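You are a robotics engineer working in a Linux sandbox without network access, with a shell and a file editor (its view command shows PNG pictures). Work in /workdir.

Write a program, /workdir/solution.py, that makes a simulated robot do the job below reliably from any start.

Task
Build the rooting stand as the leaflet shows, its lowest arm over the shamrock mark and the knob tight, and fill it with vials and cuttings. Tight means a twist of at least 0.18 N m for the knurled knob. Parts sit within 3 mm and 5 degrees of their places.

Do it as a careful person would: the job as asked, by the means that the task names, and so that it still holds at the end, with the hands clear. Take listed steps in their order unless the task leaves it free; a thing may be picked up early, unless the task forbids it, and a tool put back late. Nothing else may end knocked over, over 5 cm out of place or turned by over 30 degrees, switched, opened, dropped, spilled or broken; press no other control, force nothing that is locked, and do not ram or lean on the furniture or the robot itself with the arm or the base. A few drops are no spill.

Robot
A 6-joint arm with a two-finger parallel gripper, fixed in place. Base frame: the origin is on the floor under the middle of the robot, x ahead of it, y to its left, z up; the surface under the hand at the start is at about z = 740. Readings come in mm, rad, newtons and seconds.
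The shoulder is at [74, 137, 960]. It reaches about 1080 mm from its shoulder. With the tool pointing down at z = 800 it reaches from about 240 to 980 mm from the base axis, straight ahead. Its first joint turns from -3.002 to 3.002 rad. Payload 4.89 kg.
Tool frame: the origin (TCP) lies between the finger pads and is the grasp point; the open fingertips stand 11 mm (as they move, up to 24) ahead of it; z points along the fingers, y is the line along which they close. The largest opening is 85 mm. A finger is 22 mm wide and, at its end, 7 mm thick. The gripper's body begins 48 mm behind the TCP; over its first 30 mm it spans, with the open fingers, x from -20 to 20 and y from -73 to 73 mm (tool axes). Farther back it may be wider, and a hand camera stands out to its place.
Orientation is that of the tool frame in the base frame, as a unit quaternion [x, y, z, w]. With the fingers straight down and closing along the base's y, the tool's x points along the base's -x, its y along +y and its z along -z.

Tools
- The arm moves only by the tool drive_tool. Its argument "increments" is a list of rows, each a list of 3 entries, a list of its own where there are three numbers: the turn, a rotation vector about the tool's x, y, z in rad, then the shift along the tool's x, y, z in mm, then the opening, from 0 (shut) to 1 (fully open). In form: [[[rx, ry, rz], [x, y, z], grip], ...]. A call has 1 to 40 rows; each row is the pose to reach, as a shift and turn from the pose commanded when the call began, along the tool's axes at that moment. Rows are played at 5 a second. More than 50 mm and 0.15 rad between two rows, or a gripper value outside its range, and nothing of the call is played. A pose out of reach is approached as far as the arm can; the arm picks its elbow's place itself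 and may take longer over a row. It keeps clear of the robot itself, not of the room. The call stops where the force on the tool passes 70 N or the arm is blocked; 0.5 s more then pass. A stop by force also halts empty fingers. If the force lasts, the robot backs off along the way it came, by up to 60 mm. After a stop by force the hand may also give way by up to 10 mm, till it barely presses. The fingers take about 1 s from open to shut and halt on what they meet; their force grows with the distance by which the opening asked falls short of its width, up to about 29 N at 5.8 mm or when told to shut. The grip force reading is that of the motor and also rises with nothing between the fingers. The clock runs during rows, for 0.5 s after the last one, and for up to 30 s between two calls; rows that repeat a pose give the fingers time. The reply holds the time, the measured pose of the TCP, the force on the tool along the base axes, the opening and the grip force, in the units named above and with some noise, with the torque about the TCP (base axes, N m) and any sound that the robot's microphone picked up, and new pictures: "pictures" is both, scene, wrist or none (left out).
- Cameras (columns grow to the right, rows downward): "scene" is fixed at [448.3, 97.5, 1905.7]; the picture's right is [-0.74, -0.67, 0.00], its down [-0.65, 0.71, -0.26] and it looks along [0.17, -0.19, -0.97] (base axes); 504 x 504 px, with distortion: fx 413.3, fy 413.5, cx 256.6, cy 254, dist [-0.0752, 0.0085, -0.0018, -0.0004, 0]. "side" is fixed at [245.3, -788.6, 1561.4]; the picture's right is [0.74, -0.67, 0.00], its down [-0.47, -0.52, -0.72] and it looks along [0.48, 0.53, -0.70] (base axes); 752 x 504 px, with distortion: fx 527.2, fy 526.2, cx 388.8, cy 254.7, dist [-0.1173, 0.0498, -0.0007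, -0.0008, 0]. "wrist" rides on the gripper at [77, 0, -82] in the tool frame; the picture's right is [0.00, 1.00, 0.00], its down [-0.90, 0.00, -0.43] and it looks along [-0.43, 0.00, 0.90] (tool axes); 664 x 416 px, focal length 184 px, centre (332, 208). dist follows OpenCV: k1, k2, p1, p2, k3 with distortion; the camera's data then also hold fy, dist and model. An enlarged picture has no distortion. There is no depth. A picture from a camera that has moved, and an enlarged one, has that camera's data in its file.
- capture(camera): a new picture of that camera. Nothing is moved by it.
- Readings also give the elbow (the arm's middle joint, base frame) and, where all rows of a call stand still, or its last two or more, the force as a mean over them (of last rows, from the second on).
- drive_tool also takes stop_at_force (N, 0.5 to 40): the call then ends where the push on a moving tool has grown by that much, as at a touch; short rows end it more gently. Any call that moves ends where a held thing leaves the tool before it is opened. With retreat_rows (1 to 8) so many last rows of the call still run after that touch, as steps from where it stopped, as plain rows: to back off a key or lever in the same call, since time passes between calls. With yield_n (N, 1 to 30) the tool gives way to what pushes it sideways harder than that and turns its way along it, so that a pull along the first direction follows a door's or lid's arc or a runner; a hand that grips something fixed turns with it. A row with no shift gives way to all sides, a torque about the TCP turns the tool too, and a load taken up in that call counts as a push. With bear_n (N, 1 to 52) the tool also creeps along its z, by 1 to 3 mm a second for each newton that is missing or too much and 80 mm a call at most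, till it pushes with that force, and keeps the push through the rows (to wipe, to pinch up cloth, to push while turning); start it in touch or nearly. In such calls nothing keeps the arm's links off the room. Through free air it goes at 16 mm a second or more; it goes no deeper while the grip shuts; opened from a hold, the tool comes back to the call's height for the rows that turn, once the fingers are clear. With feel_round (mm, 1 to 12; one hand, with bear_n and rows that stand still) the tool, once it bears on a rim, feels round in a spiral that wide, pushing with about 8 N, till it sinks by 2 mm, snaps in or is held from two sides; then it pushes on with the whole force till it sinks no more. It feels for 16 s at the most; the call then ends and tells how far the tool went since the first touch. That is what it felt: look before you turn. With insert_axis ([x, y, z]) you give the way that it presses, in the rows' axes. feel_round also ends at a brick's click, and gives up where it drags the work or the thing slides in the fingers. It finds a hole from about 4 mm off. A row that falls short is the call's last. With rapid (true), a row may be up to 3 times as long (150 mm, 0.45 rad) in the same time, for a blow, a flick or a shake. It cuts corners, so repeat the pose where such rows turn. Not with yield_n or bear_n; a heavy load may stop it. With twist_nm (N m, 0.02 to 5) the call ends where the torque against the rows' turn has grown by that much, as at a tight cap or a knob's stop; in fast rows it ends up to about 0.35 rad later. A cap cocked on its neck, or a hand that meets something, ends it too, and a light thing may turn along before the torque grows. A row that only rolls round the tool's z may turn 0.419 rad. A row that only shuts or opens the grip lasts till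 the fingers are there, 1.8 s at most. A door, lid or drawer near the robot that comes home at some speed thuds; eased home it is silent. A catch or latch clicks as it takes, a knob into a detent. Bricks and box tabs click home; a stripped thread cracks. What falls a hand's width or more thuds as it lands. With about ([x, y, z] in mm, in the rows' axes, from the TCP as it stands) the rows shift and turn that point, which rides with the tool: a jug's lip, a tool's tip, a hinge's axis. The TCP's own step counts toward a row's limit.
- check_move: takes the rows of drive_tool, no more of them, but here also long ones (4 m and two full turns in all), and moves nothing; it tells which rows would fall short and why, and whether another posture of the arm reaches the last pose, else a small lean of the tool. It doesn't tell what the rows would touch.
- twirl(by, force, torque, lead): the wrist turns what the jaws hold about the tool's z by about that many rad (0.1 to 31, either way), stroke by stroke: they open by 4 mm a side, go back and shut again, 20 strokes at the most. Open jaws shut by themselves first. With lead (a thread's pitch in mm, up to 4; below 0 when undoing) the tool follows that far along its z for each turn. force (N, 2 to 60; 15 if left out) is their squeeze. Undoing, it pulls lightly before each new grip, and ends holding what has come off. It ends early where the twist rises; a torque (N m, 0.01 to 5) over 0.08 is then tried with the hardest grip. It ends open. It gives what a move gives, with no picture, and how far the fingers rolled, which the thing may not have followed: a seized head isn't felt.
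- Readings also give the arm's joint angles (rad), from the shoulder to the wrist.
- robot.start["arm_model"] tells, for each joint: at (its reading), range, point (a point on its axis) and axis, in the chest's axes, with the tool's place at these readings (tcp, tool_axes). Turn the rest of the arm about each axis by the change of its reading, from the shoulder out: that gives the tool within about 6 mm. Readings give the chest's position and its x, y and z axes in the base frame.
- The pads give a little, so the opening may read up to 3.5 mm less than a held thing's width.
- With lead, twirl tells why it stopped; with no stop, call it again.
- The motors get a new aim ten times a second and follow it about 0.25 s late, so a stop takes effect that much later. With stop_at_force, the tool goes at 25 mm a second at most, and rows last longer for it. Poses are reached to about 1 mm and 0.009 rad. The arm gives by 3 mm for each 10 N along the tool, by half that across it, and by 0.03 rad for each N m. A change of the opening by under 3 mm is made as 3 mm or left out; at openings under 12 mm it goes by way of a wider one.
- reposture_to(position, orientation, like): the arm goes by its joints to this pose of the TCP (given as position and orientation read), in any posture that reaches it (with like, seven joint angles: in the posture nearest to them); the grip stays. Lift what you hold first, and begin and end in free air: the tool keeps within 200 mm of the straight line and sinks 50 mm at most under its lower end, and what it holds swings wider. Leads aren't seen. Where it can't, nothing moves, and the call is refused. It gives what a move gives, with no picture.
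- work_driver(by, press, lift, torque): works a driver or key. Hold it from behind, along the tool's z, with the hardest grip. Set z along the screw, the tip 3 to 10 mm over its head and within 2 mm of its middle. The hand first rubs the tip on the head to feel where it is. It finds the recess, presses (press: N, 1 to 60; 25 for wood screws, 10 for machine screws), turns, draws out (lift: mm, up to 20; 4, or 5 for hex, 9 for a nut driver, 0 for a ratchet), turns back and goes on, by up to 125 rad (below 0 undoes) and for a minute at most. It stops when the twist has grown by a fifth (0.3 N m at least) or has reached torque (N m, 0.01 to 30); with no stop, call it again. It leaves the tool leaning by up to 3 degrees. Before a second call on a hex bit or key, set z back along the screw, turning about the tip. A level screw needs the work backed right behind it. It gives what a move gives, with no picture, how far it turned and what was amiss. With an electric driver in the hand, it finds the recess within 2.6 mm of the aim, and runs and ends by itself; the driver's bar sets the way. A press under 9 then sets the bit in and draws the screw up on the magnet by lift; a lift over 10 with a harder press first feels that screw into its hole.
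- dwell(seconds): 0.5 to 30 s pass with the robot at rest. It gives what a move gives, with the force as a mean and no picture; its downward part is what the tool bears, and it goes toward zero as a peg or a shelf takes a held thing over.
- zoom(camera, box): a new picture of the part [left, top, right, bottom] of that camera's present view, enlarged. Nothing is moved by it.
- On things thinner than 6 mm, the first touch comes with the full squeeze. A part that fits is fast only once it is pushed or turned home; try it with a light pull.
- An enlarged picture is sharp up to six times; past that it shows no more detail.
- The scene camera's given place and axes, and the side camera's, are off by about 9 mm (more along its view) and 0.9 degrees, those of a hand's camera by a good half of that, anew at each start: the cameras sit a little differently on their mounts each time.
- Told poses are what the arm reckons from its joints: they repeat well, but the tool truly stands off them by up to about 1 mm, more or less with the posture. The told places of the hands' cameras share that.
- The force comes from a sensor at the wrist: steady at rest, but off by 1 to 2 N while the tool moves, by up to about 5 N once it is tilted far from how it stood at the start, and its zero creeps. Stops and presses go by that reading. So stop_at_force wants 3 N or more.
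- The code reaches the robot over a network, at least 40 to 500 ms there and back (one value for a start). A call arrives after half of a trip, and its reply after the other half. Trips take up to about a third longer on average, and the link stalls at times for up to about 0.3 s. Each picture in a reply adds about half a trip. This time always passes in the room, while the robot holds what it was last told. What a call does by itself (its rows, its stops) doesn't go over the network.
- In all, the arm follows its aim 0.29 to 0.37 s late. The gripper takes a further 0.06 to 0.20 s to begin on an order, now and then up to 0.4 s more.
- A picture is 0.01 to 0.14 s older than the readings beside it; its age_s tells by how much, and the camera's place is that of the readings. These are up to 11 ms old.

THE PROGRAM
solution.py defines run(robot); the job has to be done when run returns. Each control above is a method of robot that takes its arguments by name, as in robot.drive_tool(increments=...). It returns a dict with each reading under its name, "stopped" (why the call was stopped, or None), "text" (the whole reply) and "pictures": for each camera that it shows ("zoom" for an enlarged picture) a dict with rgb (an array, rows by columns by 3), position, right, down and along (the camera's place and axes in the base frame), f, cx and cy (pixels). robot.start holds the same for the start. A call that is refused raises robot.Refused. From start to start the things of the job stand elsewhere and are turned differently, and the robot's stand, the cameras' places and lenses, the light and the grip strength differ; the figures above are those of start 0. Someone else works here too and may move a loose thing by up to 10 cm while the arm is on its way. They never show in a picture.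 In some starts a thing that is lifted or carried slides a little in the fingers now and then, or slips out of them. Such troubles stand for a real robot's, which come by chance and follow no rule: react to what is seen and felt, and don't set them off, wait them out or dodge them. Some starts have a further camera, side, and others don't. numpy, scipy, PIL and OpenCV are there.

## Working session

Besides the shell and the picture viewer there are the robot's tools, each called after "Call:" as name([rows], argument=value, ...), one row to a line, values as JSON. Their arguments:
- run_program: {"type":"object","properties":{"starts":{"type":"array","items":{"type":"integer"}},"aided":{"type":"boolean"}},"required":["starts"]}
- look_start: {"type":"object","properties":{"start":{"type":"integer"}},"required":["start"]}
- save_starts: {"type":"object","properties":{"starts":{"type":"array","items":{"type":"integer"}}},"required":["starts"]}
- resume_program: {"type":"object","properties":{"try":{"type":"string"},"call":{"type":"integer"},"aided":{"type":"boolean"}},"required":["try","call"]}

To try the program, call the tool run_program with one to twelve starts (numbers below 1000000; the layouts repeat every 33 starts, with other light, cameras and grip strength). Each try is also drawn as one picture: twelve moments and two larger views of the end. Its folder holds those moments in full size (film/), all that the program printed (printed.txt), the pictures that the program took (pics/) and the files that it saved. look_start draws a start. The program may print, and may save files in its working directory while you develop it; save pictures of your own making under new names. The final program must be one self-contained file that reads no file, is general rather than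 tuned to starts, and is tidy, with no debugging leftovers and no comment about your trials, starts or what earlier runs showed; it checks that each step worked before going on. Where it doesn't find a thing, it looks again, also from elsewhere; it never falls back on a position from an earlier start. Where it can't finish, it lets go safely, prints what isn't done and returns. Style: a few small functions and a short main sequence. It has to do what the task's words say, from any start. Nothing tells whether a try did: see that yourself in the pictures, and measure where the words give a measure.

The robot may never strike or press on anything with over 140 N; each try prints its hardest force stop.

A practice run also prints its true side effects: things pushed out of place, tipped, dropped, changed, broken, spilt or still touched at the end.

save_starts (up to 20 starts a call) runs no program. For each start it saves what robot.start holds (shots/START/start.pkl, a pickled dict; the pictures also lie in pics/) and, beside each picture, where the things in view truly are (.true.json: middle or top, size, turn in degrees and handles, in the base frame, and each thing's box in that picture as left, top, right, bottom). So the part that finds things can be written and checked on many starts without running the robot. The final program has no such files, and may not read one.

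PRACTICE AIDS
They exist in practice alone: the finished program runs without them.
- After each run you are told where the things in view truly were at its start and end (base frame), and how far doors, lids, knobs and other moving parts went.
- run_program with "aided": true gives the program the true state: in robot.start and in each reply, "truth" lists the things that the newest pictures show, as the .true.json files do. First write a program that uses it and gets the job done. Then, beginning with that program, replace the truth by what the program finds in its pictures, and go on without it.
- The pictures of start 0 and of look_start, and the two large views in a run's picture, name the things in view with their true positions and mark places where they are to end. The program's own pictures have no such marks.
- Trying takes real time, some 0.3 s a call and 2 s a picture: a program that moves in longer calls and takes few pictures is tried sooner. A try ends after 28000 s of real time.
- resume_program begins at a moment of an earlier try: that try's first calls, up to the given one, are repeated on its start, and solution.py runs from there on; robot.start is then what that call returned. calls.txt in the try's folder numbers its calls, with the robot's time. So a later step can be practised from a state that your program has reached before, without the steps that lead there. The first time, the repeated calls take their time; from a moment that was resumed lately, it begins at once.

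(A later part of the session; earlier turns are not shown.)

View /workdir/pics/a.png

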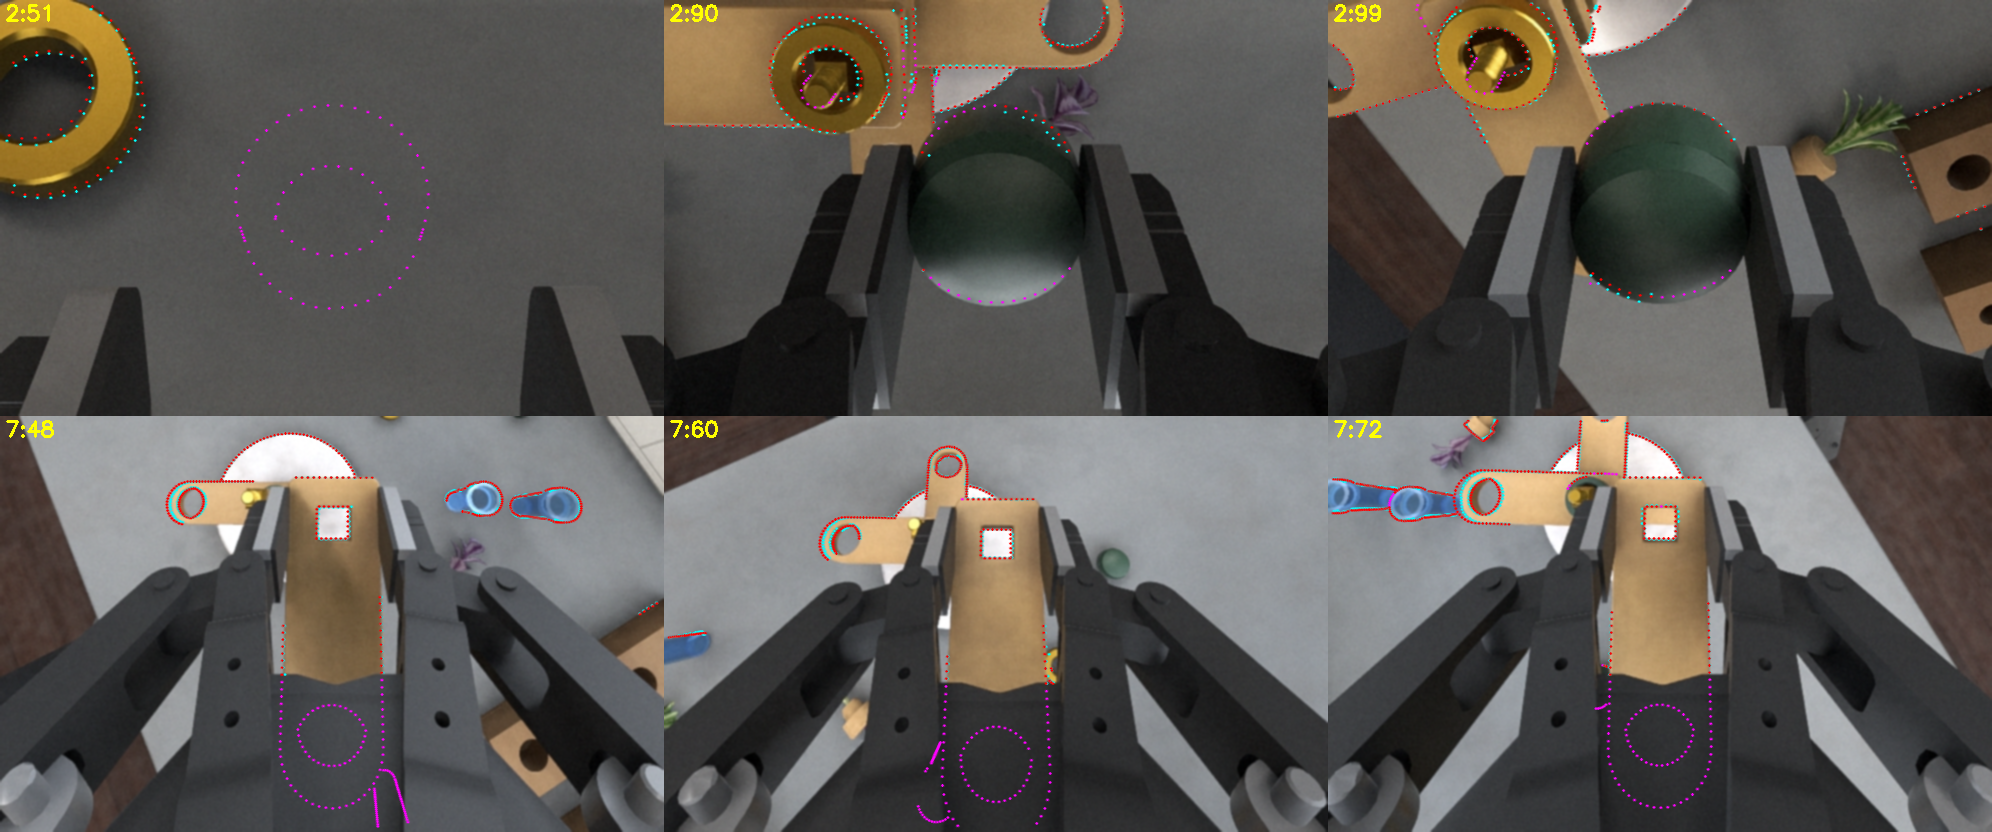

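```bash
cd /workdir && ls && wc -l dev/*.py && cat mk.sh && cat dev/p0_dev.py dev/p1_geom.py dev/p2_shapes.py
```

```text
__pycache__
dev
mk.sh
pics
runs
shots
solution.py
start0
   35 dev/dbg.py
   33 dev/dims.py
   21 dev/kin0.py
   46 dev/lib0.py
   36 dev/main.py
   14 dev/main_probe.py
   14 dev/main_survey.py
   13 dev/mont.py
   18 dev/p0_dev.py
  109 dev/p1_geom.py
  125 dev/p2_shapes.py
  223 dev/p3_see.py
  177 dev/p4_find.py
  179 dev/p5_hand.py
  153 dev/p6_bench.py
  117 dev/p7_plan.py
  194 dev/p8_act.py
   22 dev/rp.py
   10 dev/show.py
    6 dev/t1.py
    8 dev/t2.py
    8 dev/t3.py
   24 dev/t4.py
   25 dev/t5.py
    7 dev/t6.py
   16 dev/t7.py
   19 dev/t_cal.py
   21 dev/t_col.py
   19 dev/t_cork.py
   22 dev/t_dims.py
   18 dev/t_find.py
   13 dev/t_kin.py
   33 dev/t_leaf.py
   22 dev/t_map.py
   19 dev/t_sham.py
   12 dev/t_show.py
   12 dev/t_tab.py
 1843 total
#!/bin/sh
cd /workdir && cat dev/p[0-9]_*.py dev/$1 > solution.py && python3 -m py_compile solution.py && wc -l solution.py
import pickle, time
_LOG = open('trace.txt', 'w'); _KEPT = []; _T0 = time.time()
def _fmt(x):
    import numpy as np
    if isinstance(x, np.ndarray): return str(np.round(x, 2).tolist())
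    if isinstance(x, (float, np.floating)): return '%.2f' % x
    if isinstance(x, (list, tuple)): return '[' + ' '.join(map(_fmt, x)) + ']'
    return str(x)
def trace(*a):
    _LOG.write('%4d ' % (time.time() - _T0) + ' '.join(map(_fmt, a)) + '\n'); _LOG.flush()
def keep(picture, hand):
    import cv2
    d = dict(picture); d['rgb'] = cv2.imencode('.png', picture['rgb'])[1]
    b = globals().get('_BENCH'); n = len(_KEPT); _KEPT.append(0)
    st = None if b is None else dict(level=b.level, stand=[(t.kind, t.pose) for t in b.stand], loose=[(t.kind, t.pose) for t in b.loose], boards=[(t.kind, t.pose) for t in b.boards or ()])
    with open('views.pkl', 'ab') as f:
        pickle.dump(dict(n=n, pic=d, tool=hand.pose, width=hand.width, mount=hand.camera.mount, grey=hand.camera.grey, load=hand.load and (hand.load.kind, hand.load.pose), state=st), f)
    trace('view', n)
import contextlib
import itertools

import cv2
import numpy as np
from scipy import ndimage
from scipy.spatial import ConvexHull, cKDTree
from scipy.spatial.transform import Rotation

# Lengths are in mm, poses are 4 x 4 matrices in the base frame.
UP = np.array([0.0, 0.0, 1.0])


# ---------------------------------------------------------------- geometry

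def turn(axis, degrees):
    """Rotation about the x, y or z axis as a pose; degrees may be an array."""
    angle = np.radians(degrees)
    i, j = {"x": (1, 2), "y": (2, 0), "z": (0, 1)}[axis]
    pose = np.zeros(np.shape(angle) + (4, 4)) + np.eye(4)
    pose[..., i, i] = pose[..., j, j] = np.cos(angle)
    pose[..., j, i], pose[..., i, j] = np.sin(angle), -np.sin(angle)
    return pose


def shift(x=0.0, y=0.0, z=0.0):
    offset = np.stack(np.broadcast_arrays(x, y, z), -1)
    pose = np.zeros(offset.shape[:-1] + (4, 4)) + np.eye(4)
    pose[..., :3, 3] = offset
    return pose


def screw(vector):
    """Pose from a shift and a rotation vector."""
    pose = shift(*vector[:3])
    pose[:3, :3] = Rotation.from_rotvec(vector[3:]).as_matrix()
    return pose


def unscrew(pose):
    return np.r_[pose[:3, 3], Rotation.from_matrix(pose[:3, :3]).as_rotvec()]


def apply(pose, points):
    return points @ np.swapaxes(pose[..., :3, :3], -1, -2) + pose[..., None, :3, 3]


def pointing(heading, tilt):
    """Tool pointing down, then tilted towards its heading; a positive tilt has the camera on top."""
    return turn("z", heading) @ turn("x", 180) @ turn("y", tilt)


def grid(*axes):
    return [a.ravel() for a in np.meshgrid(*axes, indexing="ij")]


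def bearing(vector):
    return np.degrees(np.arctan2(vector[1], vector[0]))


inv, norm = np.linalg.inv, np.linalg.norm


# ---------------------------------------------------------------- the arm

class Kinematics:
    """Closed-form model of the arm in its elbow-up, wrist-down posture."""
    UPPER, FORE, SIDE, WRIST, TOOL = 425.0, 392.0, 134.0, 100.0, 242.0
    MOUNT = turn("x", -90) @ turn("z", 180)
    LEAST_LIFT = ((20, 30, 45, 80, 110, 125), (-45, -20, -13, -9, 0, 12))

    def __init__(self, start):
        model = start["arm_model"]
        self.shoulder = np.add(start["chest position"], model["point"][0])
        self.low, self.high = np.degrees(np.delete(model["range"], 2, 0)).T + [[4], [-4]]
        self.low[[0, 2, 4]], self.high[[0, 2, 4]] = (-104, 14, 14), (120, 150, 143)

    def joints(self, tool):
        """Joint angles in degrees for tool poses; NaN where out of reach or too near the robot's body."""
        wrist = tool[..., :3, 3] - self.TOOL * tool[..., :3, 2] - self.shoulder
        with np.errstate(invalid="ignore"):
            radial = np.sqrt(wrist[..., 0] ** 2 + wrist[..., 1] ** 2 - self.SIDE ** 2)
            pan = np.degrees(np.arctan2(wrist[..., 1], wrist[..., 0]) - np.arctan2(self.SIDE, radial))
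            local = turn("z", -pan) @ tool
            pitch = np.arctan2(-local[..., 0, 2], -local[..., 2, 2])
            swing = np.degrees(np.arccos(local[..., 1, 2]))
            out, up = radial - self.WRIST * np.cos(pitch), wrist[..., 2] + self.WRIST * np.sin(pitch)
            elbow = np.arccos((out ** 2 + up ** 2 - self.UPPER ** 2 - self.FORE ** 2) / (2 * self.UPPER * self.FORE))
            lift = np.arctan2(out, up) - np.arctan2(self.FORE * np.sin(elbow), self.UPPER + self.FORE * np.cos(elbow))
            lift, elbow, pitch = np.degrees([lift, elbow, pitch])
            rest = turn("x", swing) @ turn("y", -pitch) @ local @ self.MOUNT.T
            roll = np.degrees(np.arctan2(rest[..., 0, 2], rest[..., 0, 0]))
            q = np.stack([pan, lift, elbow, lift + elbow - pitch, swing, roll], -1)
            valid = ((q > self.low) & (q < self.high)).all(-1) & (lift > np.interp(pan, *self.LEAST_LIFT))
        valid &= norm(tool[..., :2, 3] - self.shoulder[:2], axis=-1) > 235
        return np.where(valid[..., None], q, np.nan)

    def strain(self, q):
        """A cost that grows as joints near their ends."""
        return (np.clip(1 - np.minimum(q - self.low, self.high - q) / 20, 0, 1) ** 2).sum(-1)

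    def frames(self, q):
        """Poses of the forearm's end, the wrist link and the tool."""
        fore = (shift(*self.shoulder) @ turn("z", q[..., 0]) @ turn("y", q[..., 1]) @ shift(z=self.UPPER)
                @ turn("y", q[..., 2]) @ shift(z=self.FORE))
        link = fore @ shift(y=self.SIDE) @ turn("y", -q[..., 3])
        tool = (link @ shift(x=self.WRIST) @ turn("x", -q[..., 4]) @ turn("y", q[..., 5])
                @ shift(y=self.TOOL) @ self.MOUNT)
        return fore, link, tool


# ---------------------------------------------------------------- the things

def circle(radius, z, x=0.0, first=0, last=360):
    angle = np.radians(np.arange(first, last + 1e-6, 10))
    return np.c_[x + radius * np.cos(angle), radius * np.sin(angle), np.full(len(angle), z)]


def oblong(half_x, half_y, z):
    return np.array([[1, 1, 0], [-1, 1, 0], [-1, -1, 0], [1, -1, 0], [1, 1, 0]]) * [half_x, half_y, 0] + [0.0, 0.0, z]


def lathe(*profile):
    return [circle(radius, z) for radius, z in profile]


def along(loop, spacing):
    """Evenly spaced points on a closed loop, and the loop's direction at each."""
    sides = np.diff(loop, axis=0)
    ends = np.cumsum(norm(sides, axis=1))
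    count = int(np.clip(ends[-1] / spacing, 8, 120))
    way = (np.arange(count) + 0.5) * ends[-1] / count
    k = np.searchsorted(ends, way)
    heading = sides[k] / norm(sides[k], axis=1, keepdims=True)
    return loop[k + 1] - heading * (ends[k] - way)[:, None], heading


class Solid:
    """A convex piece of a thing, in one colour; a crisp one has a true outline."""

    def __init__(self, colour, loops, crisp=True):
        self.colour, self.crisp, self.corners = colour, crisp, np.vstack(loops)
        self.faces = np.unique(ConvexHull(self.corners).equations.round(4), axis=0)
        self.low, self.high = self.corners.min(0), self.corners.max(0)

    def depth(self, points):
        """How far inside the points lie; negative outside."""
        return -(points @ self.faces[:, :3].T + self.faces[:, 3]).max(-1)

    def crossing(self, eye, points, margin):
        """Where the rays from eye enter the solid, 1 being at the points; infinite for a miss."""
        rate = (points - eye) @ self.faces[:, :3].T
        with np.errstate(divide="ignore", invalid="ignore"):
            reach = (margin - self.faces[:, :3] @ eye - self.faces[:, 3]) / rate
        enter, leave = np.where(rate < 0, reach, 0).max(1), np.where(rate >= 0, reach, np.inf).min(1)
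        return np.where(enter < leave, enter, np.inf)

    def filling(self, spacing):
        """Points spread through the solid and over its surface."""
        steps = np.maximum(np.ceil((self.high - self.low) / spacing).astype(int), 1) + 1
        points = np.stack(grid(*map(np.linspace, self.low, self.high, steps)), -1)
        points = points[self.depth(points) > -0.7 * spacing]
        for _ in range(3):
            beyond = points @ self.faces[:, :3].T + self.faces[:, 3]
            points = points - np.maximum(beyond.max(1), 0)[:, None] * self.faces[beyond.argmax(1), :3]
        return points


class Shape:
    """Solids and holes in a thing's own frame: z up, the origin under its middle."""

    def __init__(self, solids, holes=(), spacing=3.0):
        self.solids, self.holes, self.colour = solids, holes, solids[0].colour
        self.cloud = np.vstack([solid.filling(spacing) for solid in solids])
        self.low, self.high = self.cloud.min(0), self.cloud.max(0)
        self.middle, self.radius = (self.low + self.high) / 2, norm(self.high - self.low) / 2


def ring(colour, *profile):
    return Shape([Solid(colour, lathe(*profile))], [lathe((8.9, 1), (8.9, profile[-1][1] - 1))])


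def cutting(colour):
    return Shape([Solid("oak", lathe((13, 0), (13, 13.5))), Solid("oak", lathe((7, -11), (9.2, 0))),
                  Solid("stem", lathe((2, -33), (2, -11))),
                  Solid(colour, lathe((3, 14), (20, 40), (22, 58), (10, 68)), crisp=False)])


def arm_outline(z):
    return np.vstack([circle(17.7, z, 75, -90, 90), oblong(17.6, 17.7, z)[1:3]])


def shamrock_leaf(direction):
    lobes = [circle(3.8, z, 11.7) + [0, y, 0] for y in (-3.7, 3.7) for z in (26, 26.1)] + [[[2, 0, 26]]]
    return Solid("green", [apply(shift(49) @ turn("z", direction), np.vstack(lobes))])


SHAPES = {
    "foot": Shape([Solid("marble", lathe((75, 0), (75, 23), (72, 26))),
                   Solid("post", [oblong(6, 6, 26), oblong(6, 6, 175.5), oblong(4, 4, 181.5)]),
                   Solid("post", lathe((4, 181.5), (4, 194.5), (3, 195.5))),
                   *map(shamrock_leaf, (68, 180, -68))], spacing=4.0),
    "collar": ring("brass", (22, 0), (22, 6.5), (19, 9.5), (15, 11.3), (10, 12)),
    "washer": ring("brass", (15, 0), (16, 1), (16, 8), (15, 9)),
    "sleeve": ring("green", (13, 0), (14, 1), (14, 39), (13, 40)),
    "spacer": ring("green", (13, 0), (14, 1), (14, 15), (13, 16)),
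    "knob": Shape([Solid("green", lathe((15.3, 0), (15.3, 17), (11, 21), (4, 22)))]),
    "arm": Shape([Solid("oak", [arm_outline(0), arm_outline(12)])],
                 [[oblong(6.5, 6.5, 0.5), oblong(6.5, 6.5, 11.5)], [circle(12.8, 0.5, 75), circle(12.8, 11.5, 75)]]),
    "vial": Shape([Solid("blue", lathe((15, 60), (15, 72))), Solid("blue", lathe((10.3, 0), (13, 60)))]),
    "spider": cutting("leaf"),
    "purple": cutting("purple"),
    "tall rack": Shape([Solid("wood", [oblong(130, 28, 0), oblong(130, 28, 42)])], spacing=5.0),
    "low rack": Shape([Solid("wood", [oblong(117.5, 28, 0), oblong(117.5, 28, 32)])], spacing=5.0),
    "leaflet": Shape([Solid("paper", [apply(turn("y", -30) @ shift(z=148.5) @ turn("y", 90), oblong(148.5, 210, z))
                                      for z in (0, -3)])], spacing=8.0),
}


class Thing:
    def __init__(self, kind, pose):
        self.kind, self.shape, self.pose, self.support = kind, SHAPES[kind], pose, 0.0

    @property
    def middle(self):
        return apply(self.pose, self.shape.middle)[0]

    @property
    def cloud(self):
        return apply(self.pose, self.shape.cloud)

    def depth(self, points):
        """How far inside the thing's main solid the points lie."""
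        return self.shape.solids[0].depth(apply(inv(self.pose), points))
```

```bash
cd /workdir && cat dev/p3_see.py dev/p4_find.py
```

```text
# ---------------------------------------------------------------- seeing

# Hue, its tolerance and the least saturation, all measured against the table's grey.
COLOURS = {"brass": (-78, 13, 0.30), "post": (-62, 34, 0.13), "wood": (-55, 17, 0.16), "oak": (-57, 15, 0.16),
           "green": (-150, 28, 0.13), "blue": (137, 35, 0.13), "leaf": (-110, 25, 0.20), "stem": (-102, 30, 0.14),
           "purple": (48, 42, 0.12)}
# The least lightness of what has no colour.
WHITES = {"table": -0.8, "paper": 0.05, "marble": 0.2}


def ramp(value, middle, width):
    return np.clip((value - middle) / width + 0.5, 0, 1)


def tint(rgb):
    level = np.log(rgb + np.float32(4))
    return np.stack([level[..., 0] - level[..., 1], level[..., 2] - level[..., 1], level[..., 1]], -1)


class Camera:
    """The hand camera's place on the tool, and how it sees the table's grey."""

    def __init__(self):
        self.mount = shift(76.7, 0, -81.6) @ turn("y", -25.5) @ turn("z", 90)
        self.grey = np.array([0.0, 0.0, 4.8])


class View:
    """A picture with the tool's pose and the fingers' opening at that moment."""

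    def __init__(self, picture, camera, tool, width):
        self.rgb = cv2.GaussianBlur(picture["rgb"], (0, 0), 0.9)
        self.focal, self.centre = picture["f"], np.array([picture["cx"], picture["cy"]])
        self.camera, self.tool, self.fingers = camera, tool, finger_solids(width)

    @property
    def pose(self):
        return self.tool @ self.camera.mount

    def project(self, points):
        """Pixels and depths of points."""
        local = (points - self.pose[:3, 3]) @ self.pose[:3, :3]
        depth = np.maximum(local[..., 2], 1)
        return self.focal * local[..., :2] / depth[..., None] + self.centre + PIXEL_ORIGIN, depth

    def shows(self, points):
        """Which points lie in the picture and clear of the fingers."""
        pixels, depth = self.project(points)
        shown = (depth > 20) & ((pixels > 4) & (pixels < np.subtract(self.rgb.shape[1::-1], 5))).all(-1)
        for finger in self.fingers:
            corners = self.project(apply(self.tool, finger.corners))[0]
            sides = ConvexHull(corners).equations
            shown[shown] = (pixels[shown] @ sides[:, :2].T + sides[:, 2]).max(-1) > 0
        return shown

    def sample(self, points):
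        pixels = self.project(points)[0].astype(np.float32)
        return cv2.remap(self.rgb, pixels, None, cv2.INTER_LINEAR, borderMode=cv2.BORDER_REPLICATE).astype(np.float32)

    def likeness(self, rgb, colour):
        """From 0 to 1: how well pixels match a named colour."""
        red, blue, light = np.moveaxis(tint(rgb) - self.camera.grey, -1, 0)
        saturation = np.hypot(red, blue)
        if colour in WHITES:
            return ramp(-saturation, -0.17, 0.1) * ramp(light, WHITES[colour], 0.3)
        hue, tolerance, least = COLOURS[colour]
        off = (np.degrees(np.arctan2(blue, red)) - hue + 180) % 360 - 180
        like = ramp(saturation, least, 0.8 * least) * ramp(-abs(off), -tolerance, 0.6 * tolerance)
        return like * (0.5 + 0.5 * ramp(light / 0.2 - off / 6, -0.5, 1.2)) if colour == "oak" else like


PIXEL_ORIGIN = -0.5


def fingertip(width):
    """How far the fingertips stand ahead of the TCP."""
    return np.sqrt(57.15 ** 2 - (width / 2 - 5.1) ** 2) - 32.6


def finger_solids(width):
    tip = fingertip(width)
    return [Solid("", [oblong(13, 5.5, tip + 2) + [0, side * (width / 2 + 3.5), 0],
                       oblong(15, 10, tip - 45) + [0, side * (width / 2 + 8), 0],
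                       oblong(22, 25, -60) + [0, side * (width / 4 + 35), 0]]) for side in (-1, 1)]


def contours(shape, eye):
    """Loops that bound a shape seen from eye: each piece's points, outward normals and solid."""
    towards = shape.middle - eye
    across = np.linalg.svd(towards[None])[2][1:]
    pieces = []
    for solid in shape.solids:
        if solid.crisp:
            rays = solid.corners - eye
            flat = rays @ across.T / np.maximum(rays @ towards, 1)[:, None] * 1e5
            hull = cv2.convexHull(flat.astype(np.float32), returnPoints=False)[:, 0]
            pieces.append((solid.corners[np.r_[hull, hull[0]]], solid, None))
    for near, far in shape.holes:
        pieces += [(near, shape.solids[0], far), (far, shape.solids[0], near)]
    for loop, solid, other in pieces:
        points, heading = along(loop, 2.0)
        normals = np.cross(heading, points - eye)
        normals /= np.maximum(norm(normals, axis=1, keepdims=True), 1e-6)
        outward = np.sign(((points - loop.mean(0)) * normals).sum(1, keepdims=True))
        normals *= outward if other is None else -outward
        keep = abs((heading * (points - eye)).sum(1)) < 0.97 * norm(points - eye, axis=1)
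        if solid.colour == "marble":
            keep &= points[:, 2] > 22
        if other is not None:
            through = eye + (points - eye) * (other[0, 2] - eye[2]) / (points[:, 2:] - eye[2])
            keep &= np.array([cv2.pointPolygonTest(other[:, :2].astype(np.float32), p, True) > -0.05
                              for p in through[:, :2]])
        for piece in shape.solids:
            if piece is not solid:
                alike = piece.colour == solid.colour
                keep &= piece.crossing(eye, points, 0.5 if alike else -0.1) > (1e6 if alike else 1)
        yield points[keep], normals[keep], solid


def unhidden(view, points, others):
    """Which points no other thing hides."""
    eye, clear = view.pose[:3, 3], view.shows(points)
    for other in others:
        rays, towards = points[clear] - eye, other.middle - eye
        near = clear.copy()
        near[clear] = (rays @ towards) ** 2 > (towards @ towards - other.shape.radius ** 2) * (rays ** 2).sum(1)
        if near.any():
            local = apply(inv(other.pose), np.vstack([eye, points[near]]))
            clear[near] = np.min([solid.crossing(local[0], local[1:], 0.7) for solid in other.shape.solids], 0) > 1
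    return clear


def find_edges(view, points, normals, colour, reach):
    """How far out along the normals the colour ends, how sure that is, and a pixel's size."""
    pixel = view.project(points)[1] / view.focal
    step = np.maximum(reach / 9, 0.8 * pixel)
    offsets = np.arange(-13, 14) * step[:, None]
    rgb = view.sample(points[:, None] + offsets[..., None] * normals[:, None])
    like = view.likeness(rgb, colour)
    slope = norm(rgb[:, 4:-2] - rgb[:, 2:-4], axis=-1)
    inside, outside = np.maximum(like[:, :-6], like[:, 1:-5]), np.minimum(like[:, 6:], like[:, 5:-1])
    gate = inside * (1 - (0.85 if colour in ("wood", *WHITES) else 1) * outside)
    window = np.exp(-0.5 * (offsets[:, 3:-3] / np.maximum(reach, 2.5 * pixel)[:, None]) ** 2)
    rows, best = np.arange(len(points)), (np.sqrt(slope) * gate * window)[:, 1:-1].argmax(1) + 1
    before, at, after = (slope[rows, best + k] for k in (-1, 0, 1))
    fraction = np.clip(0.5 * (after - before) / np.maximum(2 * at - before - after, 1e-3), -0.7, 0.7)
    return (best - 10 + fraction) * step, ramp(gate[rows, best], 0.25, 0.5) * ramp(at, 5, 6), pixel


def measure(thing, view, others, reach):
    """The thing's expected outline in a view against the picture: points, normals, offsets, sureness, pixel size."""
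    found = [np.zeros((0, 9))]
    if view.project(thing.middle)[1] > 20:
        for points, normals, solid in contours(thing.shape, apply(inv(thing.pose), view.pose[:3, 3])[0]):
            points, normals = apply(thing.pose, points), normals @ thing.pose[:3, :3].T
            seen = unhidden(view, points, others)
            if seen.any():
                edges = find_edges(view, points[seen], normals[seen], solid.colour, reach)
                found.append(np.column_stack([points[seen], normals[seen], *edges]))
    found = np.vstack(found)
    return found[:, :3], found[:, 3:6], *found[:, 6:].T


def leverage(frame, points, normals):
    """How far small shifts and turns about a frame's axes move points along their normals."""
    normals = normals @ frame[:3, :3]
    return np.c_[normals, np.cross(apply(inv(frame), points), normals)]


def solve(rows, offsets, sure, pixel, reach, slack, moved):
    """Robust least squares for the step that explains the offsets, held back by slack."""
    noise, step = 4 * np.hypot(0.5 * pixel, 0.1), np.zeros(len(slack))
    for scale in (0.7, 0.35, 0.2):
        misfit = (offsets - rows @ step) / np.maximum(scale * reach, 0.35 * noise)
        weighted = rows.T * sure / (1 + misfit ** 2) ** 2 / noise ** 2
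        step = np.linalg.solve(weighted @ rows + np.diag(slack ** -2), weighted @ offsets - moved / slack ** 2)
    return step


def agreement(offsets, sure, pixel):
    return (sure * np.exp(-0.5 * (offsets / np.hypot(pixel, 0.5)) ** 2)).sum() / max(len(sure), 25)


def fit(thing, views, slack, others=(), reaches=(8, 4, 2, 1), riders=(), held=False):
    """Moves a thing, and what rides on it, until the outlines match the views; the match is its support.

    slack tells how freely it may shift (mm) and turn (degrees) about its middle, along the base's axes.
    For a held thing these are the tool's axes, and its pose is the one in the last view.
    """
    slack, moved, group = np.r_[slack[:3], np.radians(slack[3:])], np.zeros(6), (thing, *riders)
    for reach in (*reaches, reaches[-1]):
        frame, found = shift(*thing.middle), []
        if held:
            frame[:3, :3] = views[-1].tool[:3, :3]
        for view, part in itertools.product(views, group):
            carry = view.tool @ inv(views[-1].tool) if held else np.eye(4)
            screens = [other for other in dict.fromkeys((*others, *group)) if other is not part]
            points, normals, *edges = measure(Thing(part.kind, carry @ part.pose), view, screens, reach)
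            found.append(np.column_stack([leverage(carry @ frame, points, normals), *edges]))
        found = np.vstack(found)
        step = solve(found[:, :6], *found[:, 6:].T, reach, slack, moved)
        moved += step
        for part in group:
            part.pose = frame @ screw(step) @ inv(frame) @ part.pose
    thing.support = agreement(*found[:, 6:].T)
    return thing


def calibrate(camera, foot, views):
    """Finds the camera's true place on the tool together with the foot's pose."""
    slack, moved = np.r_[[8] * 3, [0.02] * 3, 30, 30, 3, 1e-4, 1e-4, 0.5], np.zeros(12)
    for reach in (16, 12, 8, 5, 3, 2, 1, 1):
        found = []
        for view in views:
            points, normals, *edges = measure(foot, view, (), reach)
            found.append(np.column_stack([-leverage(view.pose, points, normals),
                                          leverage(foot.pose, points, normals), *edges]))
        found = np.vstack(found)
        step = solve(found[:, :12], *found[:, 12:].T, reach, slack, moved)
        camera.mount, foot.pose, moved = camera.mount @ screw(step[:6]), foot.pose @ screw(step[6:]), moved + step
    foot.support = agreement(*found[:, 12:].T)


# ---------------------------------------------------------------- finding things

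# The ways in which each kind can rest on a table, as tilts of its axis.
RESTS = {"foot": (0,), "tall rack": (0,), "low rack": (0,), "arm": (0,), "collar": (0, 180), "washer": (0,), "sleeve": (0, 90),
         "spacer": (0, 90), "knob": (0, 90, 180), "vial": (0, 87)}
ON_TABLE = (15, 15, 0.3, 0.3, 0.3, 15)
CELL = 3.0


def vote(views, points, colour, screens=()):
    """The share of the views that show a colour at the points."""
    total, count = np.zeros((2, *points.shape[:-1]), np.float32)
    for view in views:
        shown = unhidden(view, points, screens)
        if shown.any():
            total[shown] += view.likeness(view.sample(points)[shown], colour)
            count += shown
    return total / np.maximum(count, min(2, len(views)))


class Patch:
    """A square of the table's plane as some views show it."""

    def __init__(self, views, centre, radius, level, screens=()):
        steps = np.arange(-radius, radius, CELL)
        self.views, self.level, self.screens = views, level, screens
        self.points = np.stack(np.broadcast_arrays(centre[0] + steps, centre[1] + steps[:, None], level), -1)
        self.grey = vote(views, self.points, "table", screens)
        self.table = ndimage.uniform_filter(self.grey, int(150 / CELL)) > 0.2

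    def votes(self, colour, height):
        return vote(self.views, self.points + height * UP, colour, self.screens)

    def peaks(self, answers, least):
        """Places on the table where a stack of answers peaks, each with the layer that peaks there."""
        best = answers.max(0) * self.table
        tops = np.argwhere((best == ndimage.maximum_filter(best, int(33 / CELL))) & (best > least))
        return [(self.points[i, j], answers[:, i, j].argmax()) for i, j in tops[np.argsort(-best[tuple(tops.T)])[:10]]]


def stencil(points):
    """A filter that answers to a patch with this outline."""
    half = int(abs(points[:, :2]).max() / CELL) + 4
    patch = np.zeros((2 * half + 1,) * 2, np.uint8)
    cv2.fillConvexPoly(patch, cv2.convexHull(np.round(points[:, :2] / CELL + half).astype(np.int32)), 1)
    border = cv2.dilate(patch, np.ones((5, 5), np.uint8)) - patch
    return patch / patch.sum() - border / border.sum()


def resting(kind, tilt):
    """The pose of a thing that rests at a tilt with its middle over the origin; leaves give way."""
    shape = SHAPES[kind]
    pose = turn("y", tilt) @ shift(*-shape.middle)
    return shift(z=-min(apply(pose, solid.corners)[:, 2].min() for solid in shape.solids if solid.crisp)) @ pose


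def guess_resting(kind, patch):
    """Rough poses for things of a kind that rest on the table."""
    shape = SHAPES[kind]
    for tilt in RESTS[kind]:
        rest = resting(kind, tilt)
        body = apply(rest, shape.solids[0].corners if tilt % 180 == 0 else shape.cloud)
        votes = patch.votes(shape.colour, 0.8 * body[:, 2].max())
        yaws = range(0, 180, 10) if shape.high[0] > 80 or tilt % 180 else [0]
        answers = np.array([cv2.filter2D(votes, -1, stencil(apply(turn("z", yaw), body))) for yaw in yaws])
        for place, k in patch.peaks(answers, 0.3):
            for spin in (0, 180) if kind == "arm" or (tilt % 180 and kind in ("vial", "knob")) else (0,):
                yield Thing(kind, shift(*place) @ turn("z", yaws[k] + spin) @ rest)


def guess_cuttings(kind, patch):
    """Rough poses for cuttings in any position: leaves first, then the cork and stem that go with them."""
    colour, heights, views = SHAPES[kind].solids[-1].colour, range(12, 110, 16), patch.views
    votes = np.array([patch.votes(colour, height) ** 2 for height in heights])
    answers = ndimage.gaussian_filter(votes, (0, 2, 2)) - ndimage.gaussian_filter(votes, (0, 8, 8))
    yaw, tilt = np.array([(yaw, tilt) for tilt in range(0, 121, 8)
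                          for yaw in np.linspace(0, 360, 1 + int(45 * np.sin(np.radians(tilt))), endpoint=False)]).T
    turns = turn("z", yaw) @ turn("y", tilt)
    cork = np.vstack([circle(9, -3)[:-1:6], circle(9, 3)[3::6], np.outer([-12, 0], UP)])
    stem, leaves = np.outer(np.arange(-36, -19, 4), UP), np.outer(np.arange(18, 50, 4), UP)
    for place, k in patch.peaks(answers, 0.12):
        poses = np.vstack([shift(*place + heights[k] * UP) @ turns @ shift(z=-way) for way in (24, 32, 40, 48)])
        poses = poses[poses[:, 2, 3] > patch.level + 8]
        for _ in range(2):
            corks = vote(views, apply(poses, cork), "oak", patch.screens).mean(1)
            scores = (corks ** 2 + 0.4 * vote(views, apply(poses, stem), "stem", patch.screens).mean(1)
                      + 0.4 * vote(views, apply(poses, leaves), colour, patch.screens).mean(1))
            best = poses[scores.argmax()]
            near = turns[turns[:, :3, 2] @ best[:3, 2] > 0.9]
            poses = np.vstack([shift(*best[:3, 3] + offset) @ near for offset in itertools.product((-4, 0, 4), repeat=3)])
        yield Thing(kind, best @ shift(z=-7))


def landmarks(views):
    """Places of the features that two views have in common."""
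    sift, marks, found = cv2.SIFT_create(1500, contrastThreshold=0.02), [], [np.zeros((0, 3))]
    for view in views:
        keys, codes = sift.detectAndCompute(cv2.cvtColor(view.rgb, cv2.COLOR_RGB2GRAY), None)
        if len(keys) > 2:
            rays = np.insert((cv2.KeyPoint_convert(keys) - view.centre - PIXEL_ORIGIN) / view.focal, 2, 1, axis=1)
            marks.append((view.pose[:3, 3], rays @ view.pose[:3, :3].T / norm(rays, axis=1, keepdims=True), codes))
    for (eye, rays, codes), (other_eye, other_rays, other_codes) in itertools.combinations(marks, 2):
        pairs = [(a.queryIdx, a.trainIdx) for a, b in cv2.BFMatcher().knnMatch(codes, other_codes, 2)
                 if a.distance < 0.8 * b.distance]
        first, second = np.array(pairs, int).reshape(-1, 2).T
        across, between = np.cross(rays[first], other_rays[second]), other_eye - eye
        sine = norm(across, axis=1) + 1e-9
        way = (np.cross(between, other_rays[second]) * across).sum(1) / sine ** 2
        meet = (sine > 0.15) & (abs(across @ between) < 2 * sine) & (way > 100)
        found.append((eye + rays[first] * way[:, None])[meet])
    return np.vstack(found)


def find_leaflet(views, level):
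    """The leaning board that carries most of the features above the table, or None."""
    points, best = landmarks(views) - level * UP, np.zeros((0, 3))
    points = points[(points[:, 2] > 30) & (points[:, 2] < 260)]
    for yaw in range(360):
        lean = turn("z", yaw) @ turn("y", -30)
        local = points @ lean[:3, :3]
        for axis, extent in ((0, 8), (1, 390)) if len(local) else ():
            local = local[np.argsort(local[:, axis])]
            ends = np.searchsorted(local[:, axis], local[:, axis] + extent)
            first = (ends - np.arange(len(ends))).argmax()
            local = local[first:ends[first]]
        if len(local) > len(best):
            best, facing = local, yaw
    if len(best) < 20:
        return None
    place = shift(np.median(best[:, 0]) / np.cos(np.radians(30)), np.percentile(best[:, 1], (1, 99)).mean(), level)
    return fit(Thing("leaflet", turn("z", facing) @ place), views, (2, 30, 0.3, 0.3, 0.3, 1), reaches=(30, 20, 10))


def find_foot(patch, stand=()):
    """The foot's best match on a patch; stand is the foot as last seen, with the parts on it."""
    marks = [("green", [solid.corners.mean(0) for solid in SHAPES["foot"].solids[-3:]])]
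    marks += [("oak", apply(inv(stand[0].pose) @ part.pose, np.outer((30, 40, 50), (1, 0, 0)) + 12 * UP))
              for part in stand if part.kind == "arm"]
    feet = []
    for foot in guess_resting("foot", patch):
        poses = foot.pose @ turn("z", np.arange(0, 360, 3))
        scores = sum(vote(patch.views, apply(poses, np.array(points)), colour).mean(1) for colour, points in marks)
        foot.pose = poses[scores.argmax()]
        riders = [Thing(part.kind, foot.pose @ inv(stand[0].pose) @ part.pose) for part in stand[1:]]
        feet.append(fit(foot, patch.views, ON_TABLE, patch.screens, (12, 8, 4, 2, 1), riders))
    return max(feet, key=lambda foot: foot.support, default=None)


def slack_of(kind):
    return ON_TABLE if kind in RESTS else (8, 8, 8, 15, 15, 15)


def clash(thing, other):
    """Whether two things would take up the same room."""
    if norm(thing.middle - other.middle) > thing.shape.radius + other.shape.radius:
        return False
    for first, second in ((thing, other), (other, thing)):
        corners = first.shape.solids[0].corners
        if (second.depth(apply(first.pose, (corners + corners.mean(0)) / 2)) > 0.5).mean() > 0.15:
            return True
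    return False


def detect(kinds, patch, known):
    """The things of these kinds on a patch that are not known yet, the best matches first."""
    guesses = []
    for kind in kinds:
        for thing in (guess_resting if kind in RESTS else guess_cuttings)(kind, patch):
            if not any(clash(thing, other) for other in known):
                guesses.append(fit(thing, patch.views, slack_of(kind), known, reaches=(10, 5, 2, 1)))
    found = []
    for thing in sorted(guesses, key=lambda guess: 0.12 * (guess.pose[2, 2] < -0.9) - guess.support):
        if thing.support > 0.45 and not any(clash(thing, other) for other in (*known, *found)):
            found.append(thing)
    return found
```

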